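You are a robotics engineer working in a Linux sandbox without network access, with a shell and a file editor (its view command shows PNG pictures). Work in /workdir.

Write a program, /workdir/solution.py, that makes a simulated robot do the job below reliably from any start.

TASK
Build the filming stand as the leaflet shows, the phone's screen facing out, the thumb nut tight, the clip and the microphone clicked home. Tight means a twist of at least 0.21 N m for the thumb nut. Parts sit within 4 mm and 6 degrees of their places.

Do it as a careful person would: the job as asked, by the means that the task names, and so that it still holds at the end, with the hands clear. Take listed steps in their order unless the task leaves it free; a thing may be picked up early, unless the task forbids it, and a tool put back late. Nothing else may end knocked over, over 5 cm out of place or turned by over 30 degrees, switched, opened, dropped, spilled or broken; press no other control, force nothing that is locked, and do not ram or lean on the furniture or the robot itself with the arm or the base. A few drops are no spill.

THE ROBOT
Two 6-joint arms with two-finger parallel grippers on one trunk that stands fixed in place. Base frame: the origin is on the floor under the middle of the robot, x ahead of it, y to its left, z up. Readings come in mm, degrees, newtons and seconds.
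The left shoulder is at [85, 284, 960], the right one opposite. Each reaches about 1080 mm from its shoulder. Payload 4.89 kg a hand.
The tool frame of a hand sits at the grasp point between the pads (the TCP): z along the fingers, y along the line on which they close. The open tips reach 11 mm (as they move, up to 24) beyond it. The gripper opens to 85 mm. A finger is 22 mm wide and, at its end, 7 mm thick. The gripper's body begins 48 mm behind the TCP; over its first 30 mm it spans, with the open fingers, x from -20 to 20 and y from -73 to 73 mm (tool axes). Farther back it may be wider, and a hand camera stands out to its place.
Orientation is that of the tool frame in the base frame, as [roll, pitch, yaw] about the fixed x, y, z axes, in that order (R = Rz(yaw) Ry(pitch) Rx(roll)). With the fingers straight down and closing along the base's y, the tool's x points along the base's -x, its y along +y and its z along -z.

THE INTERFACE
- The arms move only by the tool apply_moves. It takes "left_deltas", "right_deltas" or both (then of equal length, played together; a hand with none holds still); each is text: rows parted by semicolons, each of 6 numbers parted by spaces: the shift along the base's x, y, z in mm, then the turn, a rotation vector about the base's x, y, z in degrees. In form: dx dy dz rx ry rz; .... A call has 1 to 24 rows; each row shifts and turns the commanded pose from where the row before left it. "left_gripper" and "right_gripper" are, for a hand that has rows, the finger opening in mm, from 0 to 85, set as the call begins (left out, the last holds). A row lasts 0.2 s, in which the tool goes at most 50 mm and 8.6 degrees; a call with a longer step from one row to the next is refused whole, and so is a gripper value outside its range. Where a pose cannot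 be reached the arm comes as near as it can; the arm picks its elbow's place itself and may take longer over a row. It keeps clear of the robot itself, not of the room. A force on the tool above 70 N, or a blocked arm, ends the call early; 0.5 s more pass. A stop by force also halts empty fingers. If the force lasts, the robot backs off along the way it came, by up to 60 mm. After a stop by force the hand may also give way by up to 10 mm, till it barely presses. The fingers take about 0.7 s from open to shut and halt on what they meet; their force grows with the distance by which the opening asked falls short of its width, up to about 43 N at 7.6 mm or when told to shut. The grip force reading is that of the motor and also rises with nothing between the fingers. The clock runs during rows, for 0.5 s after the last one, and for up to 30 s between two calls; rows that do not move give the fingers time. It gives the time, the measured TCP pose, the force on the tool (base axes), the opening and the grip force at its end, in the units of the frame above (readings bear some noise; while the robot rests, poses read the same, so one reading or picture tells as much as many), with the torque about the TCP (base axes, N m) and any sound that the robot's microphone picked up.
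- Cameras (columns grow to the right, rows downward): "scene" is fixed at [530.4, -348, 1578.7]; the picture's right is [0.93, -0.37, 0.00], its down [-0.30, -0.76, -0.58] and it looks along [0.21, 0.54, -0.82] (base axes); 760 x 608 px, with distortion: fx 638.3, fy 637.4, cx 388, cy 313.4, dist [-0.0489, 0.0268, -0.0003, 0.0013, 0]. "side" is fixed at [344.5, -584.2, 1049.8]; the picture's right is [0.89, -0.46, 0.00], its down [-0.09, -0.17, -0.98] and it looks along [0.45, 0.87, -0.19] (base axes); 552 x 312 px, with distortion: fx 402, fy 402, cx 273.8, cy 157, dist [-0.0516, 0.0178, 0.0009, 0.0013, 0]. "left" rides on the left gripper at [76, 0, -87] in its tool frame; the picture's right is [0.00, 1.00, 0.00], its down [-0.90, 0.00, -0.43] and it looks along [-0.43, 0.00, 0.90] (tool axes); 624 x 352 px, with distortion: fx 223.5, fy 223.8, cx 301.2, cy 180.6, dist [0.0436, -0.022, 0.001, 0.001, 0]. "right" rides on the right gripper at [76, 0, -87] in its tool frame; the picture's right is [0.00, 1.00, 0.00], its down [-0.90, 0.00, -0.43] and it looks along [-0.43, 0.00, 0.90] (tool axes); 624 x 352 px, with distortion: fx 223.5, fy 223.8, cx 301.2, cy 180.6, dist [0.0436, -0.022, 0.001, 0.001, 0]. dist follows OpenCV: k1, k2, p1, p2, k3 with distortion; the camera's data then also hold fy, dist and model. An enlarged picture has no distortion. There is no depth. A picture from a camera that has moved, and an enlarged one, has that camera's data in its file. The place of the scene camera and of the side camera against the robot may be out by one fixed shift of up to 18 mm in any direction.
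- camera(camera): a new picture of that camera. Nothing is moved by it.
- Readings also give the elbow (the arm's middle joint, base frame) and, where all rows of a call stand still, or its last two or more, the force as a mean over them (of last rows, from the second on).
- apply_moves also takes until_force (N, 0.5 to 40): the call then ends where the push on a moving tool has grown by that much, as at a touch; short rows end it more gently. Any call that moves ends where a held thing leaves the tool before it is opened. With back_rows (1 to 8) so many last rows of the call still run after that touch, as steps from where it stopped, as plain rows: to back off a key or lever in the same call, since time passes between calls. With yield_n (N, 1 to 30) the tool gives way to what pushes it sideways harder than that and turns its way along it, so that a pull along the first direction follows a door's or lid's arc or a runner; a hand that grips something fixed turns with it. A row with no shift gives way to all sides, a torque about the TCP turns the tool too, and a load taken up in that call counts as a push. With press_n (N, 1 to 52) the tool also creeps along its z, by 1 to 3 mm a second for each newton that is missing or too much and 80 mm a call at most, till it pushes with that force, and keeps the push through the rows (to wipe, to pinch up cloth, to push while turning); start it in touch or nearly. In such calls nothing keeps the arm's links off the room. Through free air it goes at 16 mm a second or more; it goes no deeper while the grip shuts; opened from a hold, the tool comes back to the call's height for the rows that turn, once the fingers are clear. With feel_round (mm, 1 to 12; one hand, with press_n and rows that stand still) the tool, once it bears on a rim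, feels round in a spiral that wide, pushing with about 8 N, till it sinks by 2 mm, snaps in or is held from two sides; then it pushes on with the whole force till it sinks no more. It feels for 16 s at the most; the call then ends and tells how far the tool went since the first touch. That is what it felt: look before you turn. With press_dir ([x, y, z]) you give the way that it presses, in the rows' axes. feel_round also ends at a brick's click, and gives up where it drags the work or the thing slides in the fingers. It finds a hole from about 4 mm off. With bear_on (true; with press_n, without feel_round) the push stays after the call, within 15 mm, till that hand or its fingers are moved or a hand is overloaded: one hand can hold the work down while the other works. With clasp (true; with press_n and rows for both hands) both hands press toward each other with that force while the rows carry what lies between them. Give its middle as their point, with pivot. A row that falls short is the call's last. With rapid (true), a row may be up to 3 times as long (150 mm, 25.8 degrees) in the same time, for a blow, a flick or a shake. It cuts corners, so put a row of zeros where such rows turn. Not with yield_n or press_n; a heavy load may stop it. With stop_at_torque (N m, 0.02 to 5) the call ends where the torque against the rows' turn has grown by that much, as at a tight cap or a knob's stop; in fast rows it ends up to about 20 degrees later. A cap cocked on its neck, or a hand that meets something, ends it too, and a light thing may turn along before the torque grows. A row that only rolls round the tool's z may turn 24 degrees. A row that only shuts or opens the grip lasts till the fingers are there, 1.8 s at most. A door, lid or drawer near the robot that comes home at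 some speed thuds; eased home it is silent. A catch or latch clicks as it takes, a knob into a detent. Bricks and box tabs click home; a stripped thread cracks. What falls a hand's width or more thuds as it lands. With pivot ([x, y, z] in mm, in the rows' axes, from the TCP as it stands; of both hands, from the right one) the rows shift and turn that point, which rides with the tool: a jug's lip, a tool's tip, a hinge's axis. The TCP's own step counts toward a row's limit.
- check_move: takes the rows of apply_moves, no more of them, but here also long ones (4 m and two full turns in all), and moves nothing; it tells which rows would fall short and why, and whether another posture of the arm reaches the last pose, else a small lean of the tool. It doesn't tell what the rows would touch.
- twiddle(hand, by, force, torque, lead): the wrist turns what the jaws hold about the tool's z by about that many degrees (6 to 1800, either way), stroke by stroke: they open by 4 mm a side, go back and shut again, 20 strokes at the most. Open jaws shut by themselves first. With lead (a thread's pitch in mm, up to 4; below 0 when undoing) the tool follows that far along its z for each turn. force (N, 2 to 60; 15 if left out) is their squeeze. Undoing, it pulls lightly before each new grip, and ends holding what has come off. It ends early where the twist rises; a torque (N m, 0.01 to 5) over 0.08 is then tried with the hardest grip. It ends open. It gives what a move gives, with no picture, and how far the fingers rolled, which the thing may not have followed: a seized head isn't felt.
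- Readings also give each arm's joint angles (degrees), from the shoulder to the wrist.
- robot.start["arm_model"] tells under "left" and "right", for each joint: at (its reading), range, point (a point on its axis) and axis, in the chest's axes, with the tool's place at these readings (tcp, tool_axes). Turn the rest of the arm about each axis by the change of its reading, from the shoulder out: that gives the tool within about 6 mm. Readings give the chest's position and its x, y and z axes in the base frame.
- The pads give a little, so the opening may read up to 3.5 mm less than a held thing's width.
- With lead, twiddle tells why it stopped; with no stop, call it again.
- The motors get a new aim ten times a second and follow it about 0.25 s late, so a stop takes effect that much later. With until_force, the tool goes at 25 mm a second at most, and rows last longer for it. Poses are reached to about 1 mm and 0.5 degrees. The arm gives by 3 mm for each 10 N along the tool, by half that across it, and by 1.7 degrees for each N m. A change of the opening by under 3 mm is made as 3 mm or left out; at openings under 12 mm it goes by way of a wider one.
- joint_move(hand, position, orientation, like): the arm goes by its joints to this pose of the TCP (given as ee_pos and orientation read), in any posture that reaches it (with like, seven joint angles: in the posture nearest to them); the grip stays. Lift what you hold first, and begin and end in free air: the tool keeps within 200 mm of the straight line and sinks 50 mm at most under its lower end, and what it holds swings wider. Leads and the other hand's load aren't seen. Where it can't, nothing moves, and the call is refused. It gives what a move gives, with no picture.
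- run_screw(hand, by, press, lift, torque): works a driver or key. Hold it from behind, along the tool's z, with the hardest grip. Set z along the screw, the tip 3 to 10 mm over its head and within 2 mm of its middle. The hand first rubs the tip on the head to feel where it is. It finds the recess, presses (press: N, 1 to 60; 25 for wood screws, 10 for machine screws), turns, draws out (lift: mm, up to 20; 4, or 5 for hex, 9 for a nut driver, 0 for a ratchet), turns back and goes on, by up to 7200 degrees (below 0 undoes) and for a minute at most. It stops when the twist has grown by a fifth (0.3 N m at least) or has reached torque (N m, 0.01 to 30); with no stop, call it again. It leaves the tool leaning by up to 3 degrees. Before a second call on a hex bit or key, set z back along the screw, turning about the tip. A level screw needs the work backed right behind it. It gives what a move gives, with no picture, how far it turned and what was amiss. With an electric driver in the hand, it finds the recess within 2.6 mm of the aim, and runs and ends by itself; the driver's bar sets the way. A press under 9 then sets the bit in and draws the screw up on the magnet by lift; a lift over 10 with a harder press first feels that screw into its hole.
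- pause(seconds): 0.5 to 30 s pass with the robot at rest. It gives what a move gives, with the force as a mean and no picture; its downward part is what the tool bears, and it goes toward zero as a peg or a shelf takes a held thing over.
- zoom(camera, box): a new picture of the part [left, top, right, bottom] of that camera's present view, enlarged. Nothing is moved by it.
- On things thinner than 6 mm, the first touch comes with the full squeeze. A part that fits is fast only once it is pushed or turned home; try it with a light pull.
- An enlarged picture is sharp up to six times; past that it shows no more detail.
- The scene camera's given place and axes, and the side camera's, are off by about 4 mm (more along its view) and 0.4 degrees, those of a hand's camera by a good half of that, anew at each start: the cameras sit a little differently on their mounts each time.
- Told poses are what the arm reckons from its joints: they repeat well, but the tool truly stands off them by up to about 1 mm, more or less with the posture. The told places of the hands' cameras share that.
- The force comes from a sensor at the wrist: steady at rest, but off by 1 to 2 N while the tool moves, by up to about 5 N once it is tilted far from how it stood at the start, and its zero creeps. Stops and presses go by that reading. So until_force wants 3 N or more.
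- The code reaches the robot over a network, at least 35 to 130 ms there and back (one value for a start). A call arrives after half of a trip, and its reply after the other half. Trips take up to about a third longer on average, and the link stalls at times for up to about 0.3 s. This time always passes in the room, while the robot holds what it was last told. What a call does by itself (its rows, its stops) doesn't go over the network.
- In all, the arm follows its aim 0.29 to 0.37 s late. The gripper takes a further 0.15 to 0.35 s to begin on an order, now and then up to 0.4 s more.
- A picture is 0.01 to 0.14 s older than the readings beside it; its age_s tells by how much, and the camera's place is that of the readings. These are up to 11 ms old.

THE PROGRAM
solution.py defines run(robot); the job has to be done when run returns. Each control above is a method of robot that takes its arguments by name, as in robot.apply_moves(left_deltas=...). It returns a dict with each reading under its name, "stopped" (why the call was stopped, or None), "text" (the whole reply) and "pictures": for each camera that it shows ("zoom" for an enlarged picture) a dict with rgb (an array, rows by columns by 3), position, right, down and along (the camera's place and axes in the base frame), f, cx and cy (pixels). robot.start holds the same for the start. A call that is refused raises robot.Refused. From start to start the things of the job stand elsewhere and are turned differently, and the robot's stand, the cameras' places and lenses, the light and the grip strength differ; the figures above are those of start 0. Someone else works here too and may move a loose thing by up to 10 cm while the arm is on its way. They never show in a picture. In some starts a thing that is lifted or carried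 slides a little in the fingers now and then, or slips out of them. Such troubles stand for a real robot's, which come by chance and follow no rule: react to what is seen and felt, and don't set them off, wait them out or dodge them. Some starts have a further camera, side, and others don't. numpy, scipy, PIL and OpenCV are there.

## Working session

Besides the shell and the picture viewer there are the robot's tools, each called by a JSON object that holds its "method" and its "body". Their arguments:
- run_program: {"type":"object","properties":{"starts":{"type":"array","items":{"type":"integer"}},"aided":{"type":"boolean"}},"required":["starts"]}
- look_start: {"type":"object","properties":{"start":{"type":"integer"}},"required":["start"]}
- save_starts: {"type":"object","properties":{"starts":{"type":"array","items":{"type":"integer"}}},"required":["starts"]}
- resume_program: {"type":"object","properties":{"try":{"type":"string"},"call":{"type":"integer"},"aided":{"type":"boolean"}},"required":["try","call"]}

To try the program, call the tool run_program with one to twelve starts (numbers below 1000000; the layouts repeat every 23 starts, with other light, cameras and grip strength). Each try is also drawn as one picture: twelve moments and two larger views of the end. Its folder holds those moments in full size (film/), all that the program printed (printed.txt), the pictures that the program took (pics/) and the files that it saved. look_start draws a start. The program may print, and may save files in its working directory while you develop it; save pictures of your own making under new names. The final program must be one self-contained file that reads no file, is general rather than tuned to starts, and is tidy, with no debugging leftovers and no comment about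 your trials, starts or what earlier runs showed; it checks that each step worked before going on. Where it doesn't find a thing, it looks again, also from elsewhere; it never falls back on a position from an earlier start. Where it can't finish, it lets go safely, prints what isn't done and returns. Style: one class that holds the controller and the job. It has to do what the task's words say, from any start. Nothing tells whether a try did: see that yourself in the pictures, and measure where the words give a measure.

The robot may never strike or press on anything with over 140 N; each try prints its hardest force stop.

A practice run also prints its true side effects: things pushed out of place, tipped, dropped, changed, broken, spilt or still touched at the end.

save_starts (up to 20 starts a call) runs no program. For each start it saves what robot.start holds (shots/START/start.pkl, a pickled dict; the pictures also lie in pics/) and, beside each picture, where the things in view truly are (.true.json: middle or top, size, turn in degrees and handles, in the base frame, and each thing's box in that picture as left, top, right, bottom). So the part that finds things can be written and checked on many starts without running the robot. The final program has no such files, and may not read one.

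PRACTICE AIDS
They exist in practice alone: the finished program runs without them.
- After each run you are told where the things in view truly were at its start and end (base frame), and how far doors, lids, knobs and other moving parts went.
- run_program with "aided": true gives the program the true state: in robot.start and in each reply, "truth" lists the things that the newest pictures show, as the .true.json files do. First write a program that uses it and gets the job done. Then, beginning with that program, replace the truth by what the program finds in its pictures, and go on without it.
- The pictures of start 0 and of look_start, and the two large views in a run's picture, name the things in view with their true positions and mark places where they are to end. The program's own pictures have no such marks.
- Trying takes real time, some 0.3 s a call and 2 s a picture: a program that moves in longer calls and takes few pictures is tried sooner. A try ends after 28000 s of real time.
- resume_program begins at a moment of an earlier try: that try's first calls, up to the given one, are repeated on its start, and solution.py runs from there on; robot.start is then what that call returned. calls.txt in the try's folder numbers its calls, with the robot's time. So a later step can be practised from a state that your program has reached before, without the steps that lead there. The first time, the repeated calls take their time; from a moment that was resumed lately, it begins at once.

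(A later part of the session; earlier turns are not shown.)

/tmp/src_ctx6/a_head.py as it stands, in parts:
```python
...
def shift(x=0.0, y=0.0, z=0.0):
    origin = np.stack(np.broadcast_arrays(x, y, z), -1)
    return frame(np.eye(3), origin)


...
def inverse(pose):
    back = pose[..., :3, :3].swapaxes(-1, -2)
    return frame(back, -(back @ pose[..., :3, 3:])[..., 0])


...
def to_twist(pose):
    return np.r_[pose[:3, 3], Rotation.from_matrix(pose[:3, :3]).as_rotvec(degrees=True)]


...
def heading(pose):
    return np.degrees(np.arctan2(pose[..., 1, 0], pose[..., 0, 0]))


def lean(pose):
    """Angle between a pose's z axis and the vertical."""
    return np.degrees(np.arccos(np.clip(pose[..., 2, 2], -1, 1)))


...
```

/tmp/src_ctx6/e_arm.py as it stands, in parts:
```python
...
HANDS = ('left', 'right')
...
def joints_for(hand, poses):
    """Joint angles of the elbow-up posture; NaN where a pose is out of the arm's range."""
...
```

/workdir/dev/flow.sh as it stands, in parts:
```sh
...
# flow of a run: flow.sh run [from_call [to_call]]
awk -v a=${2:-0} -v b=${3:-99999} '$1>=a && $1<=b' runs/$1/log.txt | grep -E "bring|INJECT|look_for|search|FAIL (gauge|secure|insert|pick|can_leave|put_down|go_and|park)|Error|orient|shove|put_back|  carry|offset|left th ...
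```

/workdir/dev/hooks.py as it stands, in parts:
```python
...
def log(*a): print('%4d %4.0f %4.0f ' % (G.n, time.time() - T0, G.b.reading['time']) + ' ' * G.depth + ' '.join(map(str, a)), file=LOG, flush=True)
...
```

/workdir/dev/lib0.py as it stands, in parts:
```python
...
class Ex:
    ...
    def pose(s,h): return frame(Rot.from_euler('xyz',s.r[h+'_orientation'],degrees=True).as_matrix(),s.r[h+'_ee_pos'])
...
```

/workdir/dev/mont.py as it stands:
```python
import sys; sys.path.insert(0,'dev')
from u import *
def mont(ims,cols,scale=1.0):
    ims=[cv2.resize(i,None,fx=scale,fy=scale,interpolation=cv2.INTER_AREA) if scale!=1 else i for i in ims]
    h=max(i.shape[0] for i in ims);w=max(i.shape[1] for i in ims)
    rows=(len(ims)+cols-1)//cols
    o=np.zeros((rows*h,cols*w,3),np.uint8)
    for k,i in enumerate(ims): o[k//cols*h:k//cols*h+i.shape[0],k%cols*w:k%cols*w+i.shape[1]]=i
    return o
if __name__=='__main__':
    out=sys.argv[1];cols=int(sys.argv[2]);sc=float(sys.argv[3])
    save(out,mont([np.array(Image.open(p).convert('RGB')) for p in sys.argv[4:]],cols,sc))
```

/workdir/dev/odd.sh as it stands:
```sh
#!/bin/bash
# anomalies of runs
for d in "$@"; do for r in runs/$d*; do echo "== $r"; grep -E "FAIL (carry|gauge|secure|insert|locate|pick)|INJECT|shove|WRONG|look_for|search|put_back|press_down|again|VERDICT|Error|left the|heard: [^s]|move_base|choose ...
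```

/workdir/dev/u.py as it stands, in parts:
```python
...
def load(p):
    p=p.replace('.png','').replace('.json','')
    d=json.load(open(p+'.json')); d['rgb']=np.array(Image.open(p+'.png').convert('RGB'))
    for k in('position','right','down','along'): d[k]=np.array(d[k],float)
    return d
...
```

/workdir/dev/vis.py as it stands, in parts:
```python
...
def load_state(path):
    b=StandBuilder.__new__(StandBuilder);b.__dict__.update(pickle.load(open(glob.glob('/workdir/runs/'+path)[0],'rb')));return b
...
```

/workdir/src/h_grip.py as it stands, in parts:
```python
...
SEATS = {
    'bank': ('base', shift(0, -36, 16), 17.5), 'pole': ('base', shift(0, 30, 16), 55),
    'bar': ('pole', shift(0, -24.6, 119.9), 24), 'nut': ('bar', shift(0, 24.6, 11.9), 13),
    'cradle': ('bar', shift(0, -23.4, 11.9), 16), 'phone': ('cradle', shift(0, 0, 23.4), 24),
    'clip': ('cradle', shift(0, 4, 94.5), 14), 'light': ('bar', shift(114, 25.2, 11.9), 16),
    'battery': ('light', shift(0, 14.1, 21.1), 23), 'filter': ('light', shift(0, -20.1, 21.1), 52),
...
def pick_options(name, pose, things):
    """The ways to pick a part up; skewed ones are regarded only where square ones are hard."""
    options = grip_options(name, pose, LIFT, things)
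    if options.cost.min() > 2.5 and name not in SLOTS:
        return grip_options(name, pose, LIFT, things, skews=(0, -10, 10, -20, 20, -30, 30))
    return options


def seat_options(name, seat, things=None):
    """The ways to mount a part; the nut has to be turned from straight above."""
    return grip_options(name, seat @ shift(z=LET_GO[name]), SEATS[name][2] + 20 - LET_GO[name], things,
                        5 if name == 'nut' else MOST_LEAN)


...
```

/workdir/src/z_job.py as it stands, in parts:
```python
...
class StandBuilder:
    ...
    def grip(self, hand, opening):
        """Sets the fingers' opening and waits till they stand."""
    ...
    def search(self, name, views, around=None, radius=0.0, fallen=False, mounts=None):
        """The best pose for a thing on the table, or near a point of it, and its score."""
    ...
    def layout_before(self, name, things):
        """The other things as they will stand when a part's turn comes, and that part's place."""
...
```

{"method": "run_program", "body": {"starts": [12,13,14,15,16,17]}}

```text
start 12: the program ran to its end; ended at 1253 s after 763 calls; force stops 0; side effects: none; picture: runs/023_start12/film.png
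truly, at the start (base frame, mm): filming stand base middle [810.0, 131.0, 775.0], turned -11.0 degrees; power bank middle [725.0, -34.0, 770.0], turned 176.0 degrees; stand pole middle [925.0, 519.0, 812.0], turned 169.0 degrees; cross bar middle [800.0, 268.0, 757.0], turned -2.0 degrees; phone cradle middle [954.0, -45.0, 794.0], turned -108.0 degrees; phone middle [786.0, -173.0, 781.0], turned -58.0 degrees; video light middle [844.0, 479.0, 777.0], turned -107.0 degrees; light battery middle [918.0, 380.0, 768.0], turned 8.0 degrees; warm filter middle [818.0, -153.0, 777.0], turned -58.0 degrees; foam windscreen middle [658.0, 115.0, 763.0], turned 13.0 degrees; thumb nut middle [670.0, 185.0, 748.0], turned -110.0 degrees; phone clip middle [824.0, -10.0, 748.0], turned -25.0 degrees; microphone middle [751.0, 438.0, 752.0], turned 59.0 degrees; door lever middle [289.0, 672.0, 1021.0], turned to -0.0 degrees (shut 0.0, open 40.0); slotted wooden rest middle [802.0, -163.0, 751.0], turned -58.0 degrees; cheese waffle middle [714.0, -311.0, 789.0]
truly, at the end (base frame, mm): filming stand base middle [810.0, 122.0, 775.0], turned 2.0 degrees; power bank middle [811.0, 87.0, 786.0], turned -178.0 degrees; stand pole middle [810.0, 152.0, 828.0], turned 2.0 degrees; cross bar middle [811.0, 127.0, 893.0], turned 2.0 degrees; phone cradle middle [812.0, 103.0, 942.0], turned 2.0 degrees; phone middle [813.0, 104.0, 947.0], turned 1.0 degrees; video light middle [924.0, 157.0, 924.0], turned 2.0 degrees; light battery middle [924.0, 170.0, 937.0], turned -177.0 degrees; warm filter middle [926.0, 136.0, 940.0], turned 2.0 degrees; foam windscreen middle [697.0, 148.0, 967.0], turned -76.0 degrees; thumb nut middle [810.0, 152.0, 897.0], turned 9.0 degrees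; phone clip middle [812.0, 107.0, 991.0], turned 1.0 degrees; microphone middle [696.0, 148.0, 931.0], turned 60.0 degrees; door lever middle [289.0, 672.0, 1021.0], turned to -0.0 degrees (shut 0.0, open 40.0); cheese waffle middle [714.0, -377.0, 789.0]; cheese waffle middle [714.0, -311.0, 789.0]
truly, parts that move: door lever turns from 0 (shut) to 40 (open) degrees: -0 at the start, -0 to -0 on the way, -0 at the end
mounted 12 calls 763 real 1577 cpu 249

start 13: the program ran to its end; ended at 1011 s after 556 calls; force stops 0; side effects: none; picture: runs/023_start13/film.png
truly, at the start (base frame, mm): filming stand base middle [903.0, 94.0, 775.0], turned 32.0 degrees; power bank middle [711.0, -216.0, 770.0], turned -74.0 degrees; stand pole middle [755.0, 553.0, 812.0], turned -31.0 degrees; cross bar middle [793.0, 251.0, 757.0], turned 0.0 degrees; phone cradle middle [894.0, -117.0, 794.0], turned -93.0 degrees; phone middle [779.0, -147.0, 781.0], turned -81.0 degrees; video light middle [787.0, 387.0, 777.0], turned 137.0 degrees; light battery middle [699.0, 89.0, 768.0], turned -80.0 degrees; warm filter middle [817.0, -141.0, 777.0], turned -81.0 degrees; foam windscreen middle [968.0, 447.0, 763.0], turned 22.0 degrees; thumb nut middle [1013.0, -96.0, 748.0], turned -75.0 degrees; phone clip middle [756.0, -40.0, 748.0], turned 159.0 degrees; microphone middle [897.0, 365.0, 752.0], turned 58.0 degrees; door lever middle [289.0, 672.0, 1021.0], turned to -0.0 degrees (shut 0.0, open 40.0); cheese waffle middle [714.0, -311.0, 789.0]; slotted wooden rest middle [799.0, -144.0, 751.0], turned -81.0 degrees
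truly, at the end (base frame, mm): filming stand base middle [903.0, 94.0, 775.0], turned 32.0 degrees; power bank middle [922.0, 64.0, 786.0], turned 32.0 degrees; stand pole middle [888.0, 119.0, 828.0], turned -148.0 degrees; cross bar middle [901.0, 98.0, 893.0], turned 31.0 degrees; phone cradle middle [914.0, 78.0, 942.0], turned 32.0 degrees; phone middle [915.0, 78.0, 947.0], turned 32.0 degrees; video light middle [984.0, 181.0, 925.0], turned 31.0 degrees; light battery middle [978.0, 192.0, 938.0], turned -149.0 degrees; warm filter middle [996.0, 163.0, 941.0], turned 32.0 degrees; foam windscreen middle [791.0, 60.0, 966.0], turned -51.0 degrees; thumb nut middle [888.0, 119.0, 897.0], turned 163.0 degrees; phone clip middle [912.0, 81.0, 991.0], turned 32.0 degrees; microphone middle [791.0, 60.0, 931.0], turned -178.0 degrees; cheese waffle middle [714.0, -377.0, 789.0]; cheese waffle middle [714.0, -311.0, 789.0]; sausage patty middle [730.0, -507.0, 759.0], turned -90.0 degrees
truly, parts that move: door lever turns from 0 (shut) to 40 (open) degrees: -0 at the start, -0 to -0 on the way, -0 at the end
mounted 12 calls 556 real 1308 cpu 171

start 14: the program ran to its end; ended at 1055 s after 658 calls; force stops 0; side effects: none; picture: runs/023_start14/film.png
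truly, at the start (base frame, mm): filming stand base middle [872.0, 52.0, 775.0], turned -83.0 degrees; power bank middle [741.0, -21.0, 770.0], turned -94.0 degrees; stand pole middle [1024.0, 75.0, 812.0], turned 144.0 degrees; cross bar middle [836.0, 209.0, 757.0], turned 6.0 degrees; phone cradle middle [1030.0, -210.0, 794.0], turned 116.0 degrees; phone middle [786.0, -218.0, 781.0], turned -75.0 degrees; video light middle [887.0, 338.0, 777.0], turned -147.0 degrees; light battery middle [934.0, 464.0, 768.0], turned -4.0 degrees; warm filter middle [823.0, -208.0, 777.0], turned -75.0 degrees; foam windscreen middle [740.0, 312.0, 763.0], turned -85.0 degrees; thumb nut middle [907.0, -268.0, 748.0], turned 143.0 degrees; phone clip middle [804.0, -108.0, 748.0], turned 76.0 degrees; microphone middle [853.0, 459.0, 752.0], turned -71.0 degrees; door lever middle [339.0, 622.0, 1021.0], turned to -0.0 degrees (shut 0.0, open 40.0); slotted wooden rest middle [805.0, -213.0, 751.0], turned -75.0 degrees
truly, at the end (base frame, mm): filming stand base middle [831.0, 62.0, 775.0], turned -83.0 degrees; power bank middle [795.0, 57.0, 786.0], turned -82.0 degrees; stand pole middle [861.0, 66.0, 828.0], turned 98.0 degrees; cross bar middle [836.0, 62.0, 893.0], turned -83.0 degrees; phone cradle middle [813.0, 59.0, 942.0], turned -83.0 degrees; phone middle [813.0, 59.0, 947.0], turned -83.0 degrees; video light middle [877.0, -47.0, 925.0], turned -82.0 degrees; light battery middle [891.0, -46.0, 938.0], turned -82.0 degrees; warm filter middle [856.0, -51.0, 941.0], turned -82.0 degrees; foam windscreen middle [846.0, 179.0, 966.0], turned 96.0 degrees; thumb nut middle [860.0, 65.0, 897.0], turned -119.0 degrees; phone clip middle [816.0, 60.0, 991.0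], turned -82.0 degrees; microphone middle [846.0, 178.0, 930.0], turned 152.0 degrees; door lever middle [339.0, 622.0, 1021.0], turned to -0.0 degrees (shut 0.0, open 40.0)
truly, parts that move: door lever turns from 0 (shut) to 40 (open) degrees: -0 at the start, -0 to -0 on the way, -0 at the end
mounted 12 calls 658 real 1348 cpu 175

start 15: the program ran to its end; ended at 984 s after 559 calls; force stops 0; side effects: none; picture: runs/023_start15/film.png
truly, at the start (base frame, mm): filming stand base middle [870.0, 102.0, 775.0], turned -85.0 degrees; power bank middle [700.0, -194.0, 770.0], turned -148.0 degrees; stand pole middle [1008.0, 131.0, 812.0], turned -98.0 degrees; cross bar middle [854.0, 276.0, 757.0], turned -3.0 degrees; phone cradle middle [1019.0, -107.0, 794.0], turned 85.0 degrees; phone middle [782.0, -142.0, 781.0], turned -86.0 degrees; video light middle [831.0, 487.0, 777.0], turned -14.0 degrees; light battery middle [750.0, 191.0, 768.0], turned -101.0 degrees; warm filter middle [820.0, -139.0, 777.0], turned -86.0 degrees; foam windscreen middle [733.0, 398.0, 763.0], turned -165.0 degrees; thumb nut middle [1006.0, 62.0, 748.0], turned 79.0 degrees; phone clip middle [797.0, -25.0, 748.0], turned -151.0 degrees; microphone middle [939.0, 370.0, 752.0], turned 5.0 degrees; door lever middle [339.0, 672.0, 1021.0], turned to -0.0 degrees (shut 0.0, open 40.0); slotted wooden rest middle [801.0, -140.0, 751.0], turned -86.0 degrees; cheese waffle middle [764.0, -311.0, 789.0]
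truly, at the end (base frame, mm): filming stand base middle [830.0, 92.0, 775.0], turned -85.0 degrees; power bank middle [794.0, 89.0, 786.0], turned 95.0 degrees; stand pole middle [860.0, 94.0, 828.0], turned -85.0 degrees; cross bar middle [835.0, 92.0, 893.0], turned -85.0 degrees; phone cradle middle [812.0, 89.0, 942.0], turned -85.0 degrees; phone middle [811.0, 89.0, 947.0], turned -85.0 degrees; video light middle [872.0, -19.0, 924.0], turned -84.0 degrees; light battery middle [886.0, -17.0, 937.0], turned -84.0 degrees; warm filter middle [851.0, -21.0, 940.0], turned -84.0 degrees; foam windscreen middle [849.0, 207.0, 967.0], turned 94.0 degrees; thumb nut middle [859.0, 94.0, 897.0], turned 97.0 degrees; phone clip middle [815.0, 89.0, 991.0], turned -84.0 degrees; microphone middle [849.0, 207.0, 931.0], turned 155.0 degrees; door lever middle [339.0, 672.0, 1021.0], turned to -0.0 degrees (shut 0.0, open 40.0); cheese waffle middle [764.0, -377.0, 789.0]; cheese waffle middle [764.0, -311.0, 789.0]
truly, parts that move: door lever turns from 0 (shut) to 40 (open) degrees: -0 at the start, -0 to -0 on the way, -0 at the end
mounted 12 calls 559 real 1245 cpu 156

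start 16: the program ran to its end; ended at 1371 s after 769 calls; force stops 0; side effects: none; picture: runs/023_start16/film.png
truly, at the start (base frame, mm): filming stand base middle [899.0, 22.0, 775.0], turned -8.0 degrees; power bank middle [682.0, -34.0, 770.0], turned 93.0 degrees; stand pole middle [912.0, 444.0, 812.0], turned -120.0 degrees; cross bar middle [818.0, 198.0, 757.0], turned -5.0 degrees; phone cradle middle [878.0, -178.0, 794.0], turned -72.0 degrees; phone middle [761.0, -200.0, 781.0], turned -96.0 degrees; video light middle [690.0, 469.0, 777.0], turned -85.0 degrees; light battery middle [693.0, 59.0, 768.0], turned -165.0 degrees; warm filter middle [799.0, -204.0, 777.0], turned -96.0 degrees; foam windscreen middle [914.0, 294.0, 763.0], turned -170.0 degrees; thumb nut middle [737.0, -69.0, 748.0], turned 77.0 degrees; phone clip middle [769.0, 311.0, 748.0], turned -178.0 degrees; microphone middle [796.0, 405.0, 752.0], turned 69.0 degrees; door lever middle [289.0, 622.0, 1021.0], turned to -0.0 degrees (shut 0.0, open 40.0); slotted wooden rest middle [781.0, -202.0, 751.0], turned -96.0 degrees; cheese waffle middle [714.0, -361.0, 789.0]
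truly, at the end (base frame, mm): filming stand base middle [859.0, 22.0, 775.0], turned 3.0 degrees; power bank middle [862.0, -13.0, 786.0], turned 3.0 degrees; stand pole middle [858.0, 52.0, 828.0], turned -177.0 degrees; cross bar middle [859.0, 28.0, 893.0], turned 2.0 degrees; phone cradle middle [860.0, 4.0, 942.0], turned 3.0 degrees; phone middle [860.0, 4.0, 947.0], turned 2.0 degrees; video light middle [971.0, 59.0, 925.0], turned 3.0 degrees; light battery middle [695.0, 62.0, 768.0], turned -164.0 degrees; warm filter middle [799.0, -204.0, 777.0], turned -96.0 degrees; foam windscreen middle [914.0, 294.0, 763.0], turned -170.0 degrees; thumb nut middle [858.0, 52.0, 896.0], turned 11.0 degrees; phone clip middle [860.0, 8.0, 992.0], turned 3.0 degrees; microphone middle [671.0, -212.0, 751.0], turned 20.0 degrees; door lever middle [289.0, 622.0, 1021.0], turned to -0.0 degrees (shut 0.0, open 40.0)
truly, parts that move: door lever turns from 0 (shut) to 40 (open) degrees: -0 at the start, -0 to -0 on the way, -0 at the end
Stopped: the battery would not go on. Not mounted: battery, filter, mic, foam
mounted 8 calls 769 real 1561 cpu 209

start 17: the program ran to its end; ended at 1155 s after 658 calls; force stops 0; side effects: none; picture: runs/023_start17/film.png
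truly, at the start (base frame, mm): filming stand base middle [891.0, 56.0, 775.0], turned 15.0 degrees; power bank middle [660.0, -38.0, 770.0], turned -58.0 degrees; stand pole middle [722.0, 122.0, 812.0], turned 7.0 degrees; cross bar middle [834.0, 260.0, 757.0], turned -160.0 degrees; phone cradle middle [875.0, -148.0, 794.0], turned -88.0 degrees; phone middle [747.0, -127.0, 781.0], turned -92.0 degrees; video light middle [1035.0, 403.0, 777.0], turned 120.0 degrees; light battery middle [678.0, 417.0, 768.0], turned 139.0 degrees; warm filter middle [785.0, -128.0, 777.0], turned -92.0 degrees; foam windscreen middle [844.0, 443.0, 763.0], turned -37.0 degrees; thumb nut middle [717.0, 50.0, 748.0], turned 98.0 degrees; phone clip middle [659.0, 195.0, 748.0], turned -154.0 degrees; microphone middle [709.0, 530.0, 752.0], turned 130.0 degrees; door lever middle [289.0, 672.0, 1021.0], turned to -0.0 degrees (shut 0.0, open 40.0); slotted wooden rest middle [767.0, -127.0, 751.0], turned -92.0 degrees; cheese waffle middle [714.0, -311.0, 789.0]
truly, at the end (base frame, mm): filming stand base middle [871.0, 65.0, 775.0], turned 27.0 degrees; power bank middle [887.0, 34.0, 786.0], turned 27.0 degrees; stand pole middle [858.0, 92.0, 828.0], turned 27.0 degrees; cross bar middle [870.0, 70.0, 893.0], turned 27.0 degrees; phone cradle middle [881.0, 49.0, 942.0], turned 27.0 degrees; phone middle [881.0, 49.0, 947.0], turned 27.0 degrees; video light middle [959.0, 145.0, 924.0], turned 27.0 degrees; light battery middle [953.0, 157.0, 937.0], turned 27.0 degrees; warm filter middle [969.0, 126.0, 940.0], turned 27.0 degrees; foam windscreen middle [757.0, 41.0, 967.0], turned -84.0 degrees; thumb nut middle [859.0, 92.0, 897.0], turned 134.0 degrees; phone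 clip middle [879.0, 52.0, 991.0], turned 28.0 degrees; microphone middle [757.0, 40.0, 931.0], turned 155.0 degrees; cheese waffle middle [714.0, -377.0, 789.0]; cheese waffle middle [714.0, -311.0, 789.0]; sausage patty middle [730.0, -507.0, 759.0], turned -90.0 degrees
truly, parts that move: door lever turns from 0 (shut) to 40 (open) degrees: -0 at the start, -0 to -0 on the way, -0 at the end
mounted 12 calls 658 real 1467 cpu 191
```

```bash
cd /workdir; awk '/bring battery/{f=1} f' runs/023_start16/log.txt | sed -e 's/; the commanded pose.*//' -e 's/  */ /g' | cut -c1-190 | head -50
```

```text
 434 1060 815 bring battery
 434 1060 815 carry <battery left #32 seat>
 439 1068 825 fit46 battery lr sup 0.83/214 [-0.4 -1.5 -0. 0. -0. -0.3] 
 440 1069 825 check battery old 0.73 new 0.51 merit 0.61 d 1
 444 1075 833 pick_up <battery left #32 seat> -> True F [-1.8 -0.3 -3.1] w 38.1/40
 444 1076 833 FAIL travel left -> False 
 445 1083 838 FAIL travel left -> False 
 445 1083 838 FAIL reach left -> False 
 445 1083 838 FAIL come_over <battery left #32 seat> -> False 
 445 1083 838 FAIL put_on <battery left #32 seat> -> False 
 445 1083 838 give_up <battery left #32 seat>
 445 1083 838 put_back <battery left #32 seat>
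 446 1085 841 put_down <battery left #32 seat> [693.2 57.7 740. ]
 450 1088 842 fit47 battery lrs sup 0.90/255 [ 0.1 0.1 -0.2 0. 0.1 -0.1] 
 456 1096 848 >> apply_moves follow stopped in row 8 (left hand): touch
 458 1098 854 FAIL give_up -> False 
 458 1098 854 FAIL carry -> False 
 458 1098 854 carry <battery left #33 seat>
 464 1109 868 fit48 battery ls sup 0.86/199 [ 0.5 -0.7 -0.1 -0. -0. 0. ] 
 466 1111 868 check battery old 0.80 new 0.80 merit 0.76 d 2
 475 1121 881 pick_up <battery left #33 seat> -> True F [ 0. -0.5 -0.5] w 38.1/40
 475 1123 881 FAIL travel left -> False 
 476 1131 888 FAIL travel left -> False 
 476 1131 888 FAIL reach left -> False 
 476 1131 888 FAIL come_over <battery left #33 seat> -> False 
 476 1131 888 FAIL put_on <battery left #33 seat> -> False 
 476 1131 888 give_up <battery left #33 seat>
 476 1131 888 put_back <battery left #33 seat>
 477 1133 891 put_down <battery left #33 seat> [693.7 57. 740. ]
 481 1136 892 fit49 battery lrs sup 0.89/252 [ 0.2 0.1 0.7 -0. -0.3 -0.2] 
 489 1146 901 >> apply_moves follow stopped in row 8 (left hand): touch
 491 1149 907 FAIL give_up -> False 
 491 1149 907 FAIL carry -> False 
 491 1149 907 carry <battery left #65 seat>
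 496 1159 921 fit50 battery l sup 0.86/107 [-1. 1.3 -0. 0. -0. 0.1] 
 497 1160 921 check battery old 0.51 new 0.50 merit 0.61 d 0
 501 1166 928 pick_up <battery left #65 seat> -> True F [-0.1 -0.3 -1. ] w 38.1/40
 501 1167 928 FAIL travel left -> False 
 502 1176 934 FAIL travel left -> False 
 502 1176 934 FAIL reach left -> False 
 502 1176 934 FAIL come_over <battery left #65 seat> -> False 
 502 1176 934 FAIL put_on <battery left #65 seat> -> False 
 502 1176 934 give_up <battery left #65 seat>
 502 1176 934 put_back <battery left #65 seat>
 503 1178 937 put_down <battery left #65 seat> [692.7 58.3 739.9]
 507 1181 938 fit51 battery lrs sup 0.90/256 [ 0.5 0.1 -0.1 0. 0. 0.1] 
 514 1190 945 >> apply_moves follow stopped in row 8 (left hand): touch
 516 1192 951 FAIL give_up -> False 
 516 1192 951 FAIL carry -> False 
 516 1192 951 carry <battery left #64 seat>
```

```bash
cd /workdir; dev/odd.sh 023_start12 023_start13 023_start14 023_start15 023_start17 | sed -e 's/  */ /g' | cut -c1-130; grep -h "offset" runs/023*/log.txt | awk '{$1=$2=$3="";print}' | python -c "
import sys,re,numpy as np,collections
D=collections.defaultdict(list)
for l in sys.stdin:
    m=re.search(r'offset (\w+) -> \[(.*)\]',l)
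    if m: D[m[1]].append(np.array(m[2].split(),float))
for k,v in D.items(): print(k,np.abs(v).max(0))"
```

```text
== runs/023_start12
 37 317 58 choose_site -> [2] 
 37 317 58 move_base [810.2 121.4 739.6] 
 37 317 58 carry <base left #12 [810.2 121.4]>
 129 459 215 carry <nut left #24 [759.5 -22.3]>
 160 496 260 carry <light left #10 [ 695.6 -201.7]>
 451 1113 853 put_back <filter right #30 seat>
 479 1157 888 look_for filter [ 784.2 -109.5 853.7]
 493 1172 896 search46 sightings filter 0.50 (array([ 751. , -328.5, 741.4]), '') None
 496 1178 904 search47 confirm filter 0.46 (array([ 713.6, -358.7, 744.3]), '') None
 505 1192 908 search48 sightings filter 0.44 (array([ 885.5, -521.7, 771.6]), '') None
 508 1197 918 search49 confirm filter 0.00 None
 517 1208 921 search50 sightings filter 0.47 (array([ 943. , -461.5, 750.7]), '') None
 520 1214 929 search51 confirm filter 0.32 (array([ 937.8, -471. , 757.4]), '') None
 529 1224 933 search52 sightings filter 0.47 (array([ 708. , -334.2, 743. ]), '') None
 532 1229 940 search53 confirm filter 0.45 (array([ 715.6, -328.4, 743.8]), '') None
 542 1242 950 search54 sightings filter 0.47 (array([ 708. , -334.2, 743. ]), '') None
 545 1249 958 search55 confirm filter 0.44 (array([ 706.2, -442.7, 753.4]), '') None
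 554 1261 964 search56 sightings filter 0.47 (array([ 708. , -334.2, 743. ]), '') None
 557 1267 973 search57 confirm filter 0.42 (array([ 705. , -437.7, 754.7]), '') None
 565 1275 973 search58 sightings filter 0.60 (array([ 803.6, -193.5, 744.7]), '') None
 569 1282 983 search59 confirm filter 0.49 (array([ 797.1, -195.7, 744.4]), '') None
 569 1282 983 FAIL carry -> False 
 577 1296 1000 look_for rest [ 799.5 -163.9 738.5]
 591 1307 1006 search61 sightings rest 0.60 (array([ 786.4, -198.4, 739.8]), '') None
 595 1312 1012 search62 confirm rest 0.63 (array([ 786.6, -198.4, 739.8]), '') None
 595 1312 1012 FAIL locate right -> False 
 595 1312 1012 FAIL pick_up <filter right #19 seat> -> False 
 595 1312 1012 FAIL carry -> False 
 606 1326 1027 put_back <filter right #19 seat>
 626 1364 1059 look_for filter [ 768.5 -126.8 844.8]
 640 1378 1064 search66 sightings filter 0.61 (array([ 806.4, -192. , 744.9]), '') None
 645 1385 1072 search67 confirm filter 0.56 (array([ 805.4, -192.6, 744.5]), '') None
 645 1385 1072 FAIL carry -> False 
== runs/023_start13
 98 379 154 carry <nut right #29 [723.4 153.4]>
 118 415 191 carry <cradle right #14 [713. 6.7]>
 292 859 618 look_for clip [755.8 -39.7 740.1]
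 306 877 628 search30 sightings clip 0.48 (array([755.6, -38.8, 740. ]), '') None
 311 891 645 search31 confirm clip 0.51 (array([755.6, -39.9, 739.8]), '') None
 311 891 645 FAIL locate left -> False 
 311 891 645 FAIL pick_up <clip left #28 seat> -> False 
 311 891 645 FAIL carry -> False 
 545 1291 991 >> follow stopped in row 17 (left hand): the held thing left the tool
 545 1291 995 FAIL insert <foam left #27 seat> -> False 
== runs/023_start14
 35 285 59 choose_site -> [2] 
 35 285 59 move_base [831.7 63.2 739.8] 
 35 285 59 carry <base left #10 [831.7 63.2]>
 121 407 184 carry <nut right #22 [725.4 -13.4]>
 147 440 224 carry <cradle right #49 [ 959.3 -206.8]>
 176 471 260 carry <clip right #73 [768.3 -70. ]>
 201 499 296 carry <light left #9 [864.8 327.1]>
 224 532 331 carry <battery left #28 [707.2 53.4]>
 504 1102 867 look_for filter [ 824.2 -216. 745.6]
 518 1116 875 search51 sightings filter 0.64 (array([ 827.3, -206.1, 745.8]), '') None
 523 1122 882 search52 confirm filter 0.59 (array([ 826.5, -206.3, 745.4]), '') None
 523 1122 882 FAIL locate right -> False 
 523 1122 882 FAIL pick_up <filter right #28 seat> -> False 
 523 1122 882 FAIL carry -> False 
 597 1250 975 press_down <mic left #33 seat>
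 647 1331 1036 >> follow stopped in row 16 (left hand): the held thing left the tool
 647 1331 1039 FAIL insert <foam left #25 seat> -> False 
== runs/023_start15
 34 270 52 choose_site -> [2] 
 34 270 52 move_base [830.2 92.2 740. ] 
 34 270 52 carry <base left #12 [830.2 92.2]>
 110 388 186 carry <nut left #29 [725.4 22.6]>
 138 428 230 carry <cradle right #49 [ 959.3 -170.8]>
 505 1162 904 >> follow stopped in row 11 (left hand): the held thing left the tool
 506 1167 909 FAIL gauge [848.1 208.3 942.8] -> False 
 506 1167 909 FAIL insert <foam left #24 seat> -> False 
 509 1170 910 put_back <foam left #24 seat>
 523 1194 930 FAIL carry -> False 
== runs/023_start17
 34 284 54 choose_site -> [2] 
 34 284 54 move_base [870.2 65.2 739.9] 
 34 285 54 carry <base left #12 [870.2 65.2]>
 127 423 202 carry <nut left #24 [921.7 439.7]>
 154 464 246 carry <mic left #8 [755.9 316.2]>
 337 922 691 look_for mic [755.9 316.2 754.7]
 351 940 701 search32 sightings mic 0.76 (array([750.5, 315.7, 753.5]), '') None
 354 947 711 search33 confirm mic 0.74 (array([750.6, 316. , 753.4]), '') None
 354 947 711 FAIL locate left -> False 
 354 947 711 FAIL pick_up <clip left #26 seat> -> False 
 354 947 711 FAIL carry -> False 
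 478 1157 895 put_back <filter left #28 seat>
 509 1223 948 look_for filter [ 777.8 -105.3 868.4]
 523 1238 956 search50 sightings filter 0.58 (array([ 787.1, -125.4, 745.4]), '') None
 527 1246 966 search51 confirm filter 0.71 (array([ 786.6, -124.5, 746.2]), '') None
 527 1246 966 FAIL carry -> False 
 647 1451 1135 >> follow stopped in row 15 (left hand): the held thing left the tool
 647 1451 1139 FAIL insert <foam left #24 seat> -> False 
bank [0.4 1.5 0.4 0.6 0.2 0.4]
pole [0.2 0.4 0.3 0.3 0.2 0.7]
bar [0.6 0.3 0.4 0.4 0.3 0.6]
nut [0.4 0.3 0.2 0.8 0.6 1.9]
cradle [0.3 0.2 0.9 0.5 0.1 0.4]
phone [1.4 1.3 1.9 0.6 0.2 0.4]
clip [1.7 0.2 1.  0.4 0.4 0.4]
light [0.7 2.2 0.6 0.6 0.3 1.1]
battery [0.4 0.6 0.9 0.9 0.4 0.6]
filter [0.9 1.1 0.6 2.8 1.3 0.7]
mic [0.8 0.3 1.6 0.6 0.3 2.7]
foam [0.4 0.4 0.6 1.1 1.  1.3]
```

```bash
cd /workdir; cat > dev/lg.sh <<'E'
#!/bin/bash
awk -v a=$2 -v b=$3 '$1>=a && $1<=b' /workdir/runs/$1/log.txt | sed -e 's/; the commanded pose.*//' -e 's/^ *\([0-9]*\) *[0-9]* *[0-9]* /\1 /' -e 's/  */ /g' -e 's/array//' -e 's/apply_moves //' | cut -c1-${W:-170}
E
chmod +x dev/lg.sh; dev/lg.sh 023_start13 530 560; echo; dev/lg.sh 023_start15 497 530; echo; dev/lg.sh 023_start17 640 660; echo; dev/lg.sh 023_start12 438 479; echo; dev/lg.sh 023_start12 595 626; echo;  dev/lg.sh 023_start17 465 509
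```

```text
531 pick_up <foam left #27 seat> -> True F [ 1.9 -1. 0.1] w 32.5/1
535 fit54 foam lrs sup 0.72/207 [ 0. 0. 0.9 -0. -0.1 0.1] 
535 fit54 mic lrs sup 0.63/516 [-0.2 -1. -0. -0.3 -0.2 -0.1] 
540 fit55 foam lrs sup 0.76/206 [ 0.1 -0. -0.1 -0. -0.1 0. ] 
540 fit55 mic lrsl sup 0.64/600 [ 0.3 0.2 0.1 -0. 0.1 0.1] 
545 >> follow stopped in row 17 (left hand): the held thing left the tool
545 lower -> -1.89 F [ 0.5 0.4 -0.2] w 32.5/1
545 FAIL insert <foam left #27 seat> -> False 
545 FAIL put_on <foam left #27 seat> -> False 
545 give_up <foam left #27 seat>
549 fit56 foam lrs sup 0.81/139 [-0.2 0.1 -5.6 -0.5 -0.2 0.1] RIVAL 
554 fit57 foam lrs sup 0.79/256 [-0.2 0.6 0.3 -0.6 -0.8 -0.7] 
554 fit57 mic lrs sup 0.72/250 [-0.1 0.5 0.1 -0.1 0.2 0.1] 
554 offset foam -> [-0.4 0.1 0.2 -0.6 -1. -0.8] 

498 fit54 foam lr sup 0.73/125 [ 0.7 0.1 -0.1 0. -1.2 -0. ] 
498 fit54 mic lrl sup 0.57/295 [-0. 0.3 0.1 0.2 0. 0.2] 
505 >> follow stopped in row 11 (left hand): the held thing left the tool
505 lower -> 5.86 F [-0.4 0.4 -0.5] w 33.3/3
506 FAIL gauge [848.1 208.3 942.8] -> False 
506 FAIL insert <foam left #24 seat> -> False 
506 FAIL put_on <foam left #24 seat> -> False 
506 give_up <foam left #24 seat>
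509 fit55 foam lr sup 0.73/131 [ 0.7 0.1 1.5 0.4 -1.9 -0. ] 
509 put_back <foam left #24 seat>
510 put_down <foam left #24 seat> [733.4 398.7 740.1]
513 fit56 foam lr sup 0.78/119 [-0.3 0.1 0.5 0.1 0.9 -0. ] 
523 FAIL give_up -> False 
523 FAIL carry -> False 
523 carry <foam left #25 seat>
527 fit57 foam lr sup 0.79/192 [-0.8 0.3 0. 0. -0. 0. ] 
528 check foam old 0.70 new 0.73 merit 0.76 d 1

640 >> follow stopped in row 6 (left hand): touch
640 lower -> 14.83 F [0. 0.5 1.3] w 34.5/10
641 lower -> 4.82 F [-2.8 -0.4 14.4] w 34.5/10
642 >> follow stopped in row 5 (left hand): touch
645 fit63 foam lrs sup 0.82/187 [ 2.1 -0.1 6.2 0.1 -0.3 0.1] RIVAL 
645 fit63 mic lrsl sup 0.58/332 [-1.6 1.6 -1. 0.3 -0.2 -6.6] RIVAL 
647 >> follow stopped in row 15 (left hand): the held thing left the tool
647 lower -> -2.57 F [0.6 0. 0.4] w 31.6/1
647 FAIL insert <foam left #24 seat> -> False 
647 FAIL put_on <foam left #24 seat> -> False 
647 give_up <foam left #24 seat>
651 fit64 foam lrs sup 0.82/163 [ 0.2 -0.1 -6.7 -0. -0. -0.2] RIVAL 
656 fit65 foam lrs sup 0.82/256 [ 0.9 -0. 0.7 -1.1 0. -0.7] 
656 fit65 mic lrs sup 0.71/258 [ 0.9 -0.1 0.4 -0. 0.3 -0.3] 
656 offset foam -> [ 0. 0.4 0.3 -1.1 -0.3 -0.4] 

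439 fit42 battery lrs sup 0.85/122 [-0.4 0.7 0.8 1. 0. 0.1] 
439 fit42 light lrs sup 0.55/940 [-0.2 0.7 -0.1 0.1 0.1 0.3] 
439 offset battery -> [-0.2 0. 0.9 0.9 -0.1 -0.2] 
439 bring filter
439 carry <filter right #30 seat>
445 fit43 filter lrs sup 0.75/194 [-2.8 -1.1 0.1 -1.7 1.9 0.6] RIVAL 
447 check filter old 0.68 new 0.53 merit 0.51 d 25
451 pick_up <filter right #30 seat> -> True F [-2.7 -0.5 0.1] w 2.7/35
451 FAIL come_over <filter right #30 seat> -> False 
451 FAIL put_on <filter right #30 seat> -> False 
451 give_up <filter right #30 seat>
451 put_back <filter right #30 seat>
452 put_down <filter right #30 seat> [ 816.8 -153.4 745.4]
456 fit44 filter lrs sup 0.74/187 [ 0.5 0.2 0.2 -0. -0.2 0.2] 
456 fit44 rest lrs sup 0.63/650 [-3.4 -1.6 -0.7 0.2 -0. -0.4] RIVAL 
463 >> follow stopped in row 5 (right hand): touch
463 FAIL put_down -> False 
464 put_down <filter right #30 seat> [ 819.4 -152.2 745.9]
468 fit45 filter lrs sup 0.79/176 [-0.2 0.2 -0. -0. -0.2 -0.1] 
468 fit45 rest lrsr sup 0.55/814 [ 0.2 -0.1 -0.6 0. -0. 0. ] 
475 >> follow stopped in row 5 (right hand): touch
475 FAIL put_down -> False 
477 >> follow stopped in row 24 (right hand): touch
479 FAIL give_up -> False 
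479 look_for filter [ 784.2 -109.5 853.7]

595 search62 confirm rest 0.63 (([ 786.6, -198.4, 739.8]), '') None
595 FAIL locate right -> False 
595 FAIL pick_up <filter right #19 seat> -> False 
595 FAIL carry -> False 
595 carry <filter right #19 seat>
599 fit63 filter rs sup 0.67/113 [-0.7 0.5 0. 3.1 1.8 -0.2] 
606 pick_up <filter right #19 seat> -> True F [0.2 0.7 0.3] w 2.7/36
606 FAIL come_over <filter right #19 seat> -> False 
606 FAIL put_on <filter right #19 seat> -> False 
606 give_up <filter right #19 seat>
606 put_back <filter right #19 seat>
607 put_down <filter right #19 seat> [ 815.6 -222.5 774.6]
610 fit64 filter rs sup 0.87/101 [-1.3 0.1 -1. -0.3 -2.6 1.2] 
610 fit64 rest rs sup 0.69/523 [-1.6 -1.3 -0.2 -0.2 -0. -3.3] 
617 >> follow stopped in row 5 (right hand): touch
617 FAIL put_down -> False 
618 put_down <filter right #19 seat> [ 813. -207.6 745.8]
622 fit65 filter lrs sup 0.60/181 [ 1. 0. -3.7 -0.6 2.4 0.5] 
622 fit65 rest lrsr sup 0.57/797 [ 0. -0.4 -0.1 0.2 0.1 -1.8] 
622 FAIL can_leave [ 813. -207.6 745.8] -> False 
622 FAIL put_down -> False 
624 >> follow stopped in row 21 (right hand): touch
626 FAIL give_up -> False 
626 look_for filter [ 768.5 -126.8 844.8]

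467 fit46 filter ls sup 0.74/173 [-0.4 1.9 0. 5.7 0.7 -0.7] 
469 check filter old 0.76 new 0.81 merit 0.61 d 2
473 pick_up <filter left #28 seat> -> True F [ 0.3 0.4 -0.5] w 2.9/43
478 fit47 filter lrs sup 0.81/212 [-2. 0. -1.1 0.2 6. 0. ] 
478 fit47 light lrs sup 0.52/1320 [ 0.1 1.4 -0.4 0.3 -0.1 0.2] 
478 FAIL can_leave [968.7 126.5 952.4] -> False 
478 FAIL come_over <filter left #28 seat> -> False 
478 FAIL put_on <filter left #28 seat> -> False 
478 give_up <filter left #28 seat>
478 put_back <filter left #28 seat>
479 put_down <filter left #28 seat> [ 786.8 -123.6 745.5]
486 fit48 filter lrs sup 0.89/92 [ 0.5 0.2 0.7 0.4 -2.3 0.1] 
486 fit48 rest lrsl sup 0.76/658 [ 1.7 1.1 -0.1 0.1 -0.1 -0.1] 
493 >> follow stopped in row 5 (left hand): touch
493 FAIL put_down -> False 
494 put_down <filter left #28 seat> [ 785.2 -128.5 745.9]
497 fit49 filter ls sup 0.72/100 [-3. -0.3 3.4 -0.2 1.1 -0.9] 
497 fit49 rest lsl sup 0.76/532 [-1.5 -3.4 0.2 -0.1 0.2 -0. ] 
504 >> follow stopped in row 5 (left hand): touch
504 FAIL put_down -> False 
507 >> follow stopped in row 3 (left hand): touch
509 FAIL give_up -> False 
509 look_for filter [ 777.8 -105.3 868.4]
```

```bash
cd /workdir/dev; cat > t31.py <<'E'
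from vis import *
for f in sys.argv[1:]:
    b=load_state(f);n=f.split('_')[-2]
    later,seat=b.layout_before(n,b.things);here=b.things[n]
    t,s=pick_options(n,here,later),seat_options(n,seat,later);c=t.cost+s.cost
    print(f,'base',b.things['base'][:2,3].round(),round(heading(b.things['base'])),'best seat',s.cost.min(1),'best take',t.cost.min(1))
    for k in np.argsort(c.ravel())[:5]:
        h,i=np.unravel_index(k,c.shape)
        if np.isfinite(c[h,i]):
            T=seat@s.grip[h,i];J=joints_for(HANDS[h],np.array([T,shift(z=SEATS[n][2]+20)@T,here@t.grip[h,i]]))
            print(' ',HANDS[h],i,'take %.1f seat %.1f'%(t.cost[h,i],s.cost[h,i]),'lean %.0f'%(180-lean(T)),J.round().astype(int).tolist())
E
OMP_NUM_THREADS=1 python t31.py '023_start12/state_filter_*' '023_start17/state_filter_*' '023_start16/state_battery_*' '023_start14/state_filter_*' 2>&1; ./lg.sh 023_start12 0 60 | head -12
```

```text
023_start12/state_filter_* base [810. 122.] 2 best seat [1.56 6.41] best take [1.83 0.26]
  right 30 take 1.3 seat 6.4 lean 45 [[30, 69, 24, 134, 110, -159], [30, 71, 10, 122, 110, -159], [23, 55, 72, 140, 134, -101]]
  right 19 take 1.3 seat 6.4 lean 45 [[30, 69, 24, 134, 110, -159], [30, 71, 10, 122, 110, -159], [23, 55, 72, 140, 134, -101]]
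023_start17/state_filter_* base [870.  65.] 27 best seat [1.98  inf] best take [0.33 0.29]
  left 28 take 1.2 seat 2.8 lean 30 [[15, 61, 30, 115, 109, -142], [15, 63, 16, 102, 109, -142], [21, 59, 59, 134, 64, 113]]
  left 21 take 1.2 seat 2.8 lean 30 [[15, 61, 30, 115, 109, -142], [15, 63, 16, 102, 109, -142], [21, 59, 59, 134, 64, 113]]
023_start16/state_battery_* base [860.  22.] 3 best seat [ 6. inf] best take [0.53 0.53]
  left 32 take 1.8 seat 6.2 lean 60 [[-1, 73, 19, 95, 30, 94], [-1, 74, 11, 88, 30, 94], [1, 51, 106, 183, 34, 121]]
  left 33 take 1.8 seat 6.2 lean 60 [[-1, 73, 19, 95, 30, -86], [-1, 74, 11, 88, 30, -86], [1, 51, 106, 183, 34, -59]]
  left 64 take 2.0 seat 6.0 lean 60 [[-1, 73, 19, 96, 30, -86], [-1, 73, 12, 89, 30, -86], [1, 51, 106, 183, 34, -59]]
  left 65 take 2.0 seat 6.0 lean 60 [[-1, 73, 19, 96, 30, 94], [-1, 73, 12, 89, 30, 94], [1, 51, 106, 183, 34, 121]]
  left 80 take 2.0 seat 6.0 lean 60 [[-1, 73, 19, 96, 30, 94], [-1, 73, 12, 89, 30, 94], [1, 51, 106, 183, 34, 121]]
023_start14/state_filter_* base [831.  64.] -83 best seat [1.64 1.63] best take [3.41 0.26]
  right 28 take 0.8 seat 1.6 lean 30 [[7, 53, 40, 94, 60, 91], [7, 54, 28, 83, 60, 91], [15, 52, 70, 127, 119, -92]]
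  right 29 take 0.8 seat 1.6 lean 30 [[7, 53, 40, 94, 60, -89], [7, 54, 28, 83, 60, -89], [15, 52, 70, 127, 119, 88]]
  right 20 take 0.8 seat 1.6 lean 30 [[7, 53, 40, 94, 60, -89], [7, 54, 28, 83, 60, -89], [15, 52, 70, 127, 119, 88]]
  right 21 take 0.8 seat 1.6 lean 30 [[7, 53, 40, 94, 60, 91], [7, 54, 28, 83, 60, 91], [15, 52, 70, 127, 119, -92]]
  right 31 take 1.5 seat 2.0 lean 45 [[3, 53, 46, 96, 45, -94], [3, 52, 38, 86, 45, -94], [19, 56, 67, 125, 134, 94]]
0 drops ()
32 stock leaflet 0.73 base 0.65 bar 0.59>0.65 rest 0.42>0.62 phone 0.46>0.50 filter 0.48>0.55 bank 0.59>0.61 cradle 0.59>0.61 battery 0.74 foam 0.75 nut 0.69 clip 0.59>0.
32 orient phone False
37 choose_site -> [2] 
37 move_base [810.2 121.4 739.6] 
37 carry <base left #12 [810.2 121.4]>
43 fit1 base lrs sup 0.66/1542 [-0.3 -1.5 -0.1 -0. 0. 0.1] 
45 check base old 0.76 new 0.78 merit 0.65 d 1
54 pick_up <base left #12 [810.2 121.4]> -> True F [ 0.6 -0.1 -20. ] w 14.7/40
54 put_down <base left #12 [810.2 121.4]> [810.2 121.4 739.6]
58 fit2 base lrs sup 0.79/1237 [-0.6 -0.1 1.1 -0.5 -0.1 -0.1] 
```

```bash
cd /workdir/dev; cat > t32.py <<'E'
from vis import *
import re
for r in sorted(glob.glob('/workdir/runs/019*')+glob.glob('/workdir/runs/02*')):
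    L=open(r+'/log.txt').read();S=sorted(glob.glob(r+'/state_bank_*'))
    if not S: continue
    b=load_state(S[0].split('runs/')[1]);m=re.search(r'move_base.*\n(.*\n)*?.*fit\d+ base',L)
    f=[g for p in sorted(glob.glob(r+'/fit00[1-9].pkl')) for g in pickle.load(open(p,'rb'))['guesses'] if g['name']=='base']
    d=to_twist(inverse(f[0]['pose'])@b.things['base'])
    costs=[]
    for n in SEATS:
        later,seat=b.layout_before(n,b.things);costs.append(seat_options(n,seat,later).cost.min())
    print(r[-11:],'moved %3.0f mm %4.0f deg'%(np.hypot(*d[:2]),d[5]),b.things['base'][:2,3].round(),np.round(costs,1),flush=True)
E
OMP_NUM_THREADS=1 python t32.py; ls ../runs/023_start12 | grep -v "fit\|search\|state"; cat ../runs/023_start12/printed.txt
```

```text
/019_start0 moved  14 mm    0 deg [769.  91.] [0.  0.  0.1 0.  0.  1.1 0.9 0.  0.5 1.4 0.  0.1]
/019_start1 moved   0 mm    0 deg [816.  95.] [0.  0.  0.1 0.  0.  1.2 1.  0.  0.5 1.4 0.3 0.6]
/019_start2 moved   0 mm    0 deg [ 605. -617.] [0.  0.  0.1 0.  0.  1.1 0.9 0.  0.5 1.4 0.  0.1]
/019_start3 moved   0 mm    0 deg [827.  44.] [0.1 0.  0.1 0.  0.3 1.3 1.  0.  0.5 1.6 0.  0.1]
020_start11 moved  45 mm    0 deg [825.  85.] [0.  0.  0.1 0.1 0.  1.1 0.9 0.2 1.3 1.4 0.  0.1]
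/020_start3 moved  14 mm   -0 deg [817.  54.] [0.  0.  0.1 0.  0.2 1.3 1.  0.  0.5 1.4 0.  0.1]
/020_start4 moved   0 mm   -0 deg [804. 112.] [0.  0.  0.1 0.  0.  1.1 0.9 0.2 1.  1.5 0.  0.1]
/020_start5 moved  14 mm   -0 deg [839.  82.] [0.  0.2 0.1 0.5 0.2 1.1 1.  0.5 1.4 1.6 0.  0.2]
/020_start9 moved   0 mm   -0 deg [ 646. -382.] [0.  0.  0.1 0.  0.  1.1 0.9 0.  0.5 1.4 0.  0.1]
021_start10 moved   0 mm   -0 deg [ 515. -586.] [0.  0.  0.1 0.  0.  1.1 0.9 0.  0.5 1.4 0.  0.1]
/021_start4 moved   0 mm    0 deg [804. 112.] [0.  0.  0.1 0.  0.  1.1 0.9 0.2 1.  1.5 0.  0.1]
/021_start5 moved  14 mm    0 deg [838.  82.] [0.  0.2 0.1 0.5 0.2 1.1 1.  0.5 1.4 1.6 0.  0.2]
/021_start6 moved   0 mm    0 deg [816.  53.] [0.  0.  0.1 0.  0.2 1.2 1.  0.  0.5 1.4 0.  0.1]
/021_start8 moved  61 mm  -12 deg [841. 118.] [0.  0.1 0.1 0.2 0.  1.1 1.  0.2 1.3 1.4 0.2 0.3]
/021_start9 moved   0 mm   -0 deg [ 646. -382.] [0.  0.  0.1 0.  0.  1.1 0.9 0.  0.5 1.4 0.  0.1]
022_start23 moved  14 mm   -0 deg [769.  91.] [0.  0.  0.1 0.  0.  1.1 0.9 0.  0.5 1.4 0.  0.1]
022_start24 moved   0 mm   -0 deg [816.  94.] [0.  0.  0.1 0.  0.  1.1 1.  0.  0.5 1.4 0.3 0.6]
022_start25 moved   0 mm    0 deg [ 605. -617.] [0.  0.  0.1 0.  0.  1.1 0.9 0.  0.5 1.4 0.  0.1]
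022_start26 moved  20 mm    0 deg [807.  43.] [0.  0.  0.1 0.  0.2 1.3 1.  0.  0.5 1.4 0.  0.1]
022_start33 moved   0 mm    0 deg [ 515. -587.] [0.  0.  0.1 0.  0.  1.1 0.9 0.  0.5 1.4 0.  0.1]
023_start12 moved  10 mm   12 deg [810. 121.] [0.  0.  0.1 0.  0.  1.1 0.9 0.2 1.3 1.5 0.  0.1]
023_start13 moved   0 mm   -0 deg [903.  94.] [0.3 0.2 0.3 1.5 0.5 1.5 1.2 1.4 1.1 2.  0.  0.1]
023_start14 moved  41 mm   -0 deg [832.  63.] [0.  0.2 0.1 0.5 0.2 1.1 1.  0.6 1.4 1.6 0.  0.1]
023_start15 moved  41 mm    0 deg [830.  92.] [0.  0.  0.1 0.1 0.  1.1 1.  0.5 1.4 1.5 0.  0.1]
023_start16 moved  40 mm   12 deg [859.  21.] [0.2 0.2 0.3 0.9 0.2 1.3 1.2 2.6 4.1 3.8 0.  0.1]
023_start17 moved  22 mm   12 deg [870.  65.] [0.2 0.  0.3 0.1 0.3 1.3 1.1 1.1 1.1 2.  0.  0.1]
calls.txt
film
film.png
log.txt
pics
printed.txt
solution.py
survey.pkl
mounted 12 calls 763 real 1577 cpu 249
```

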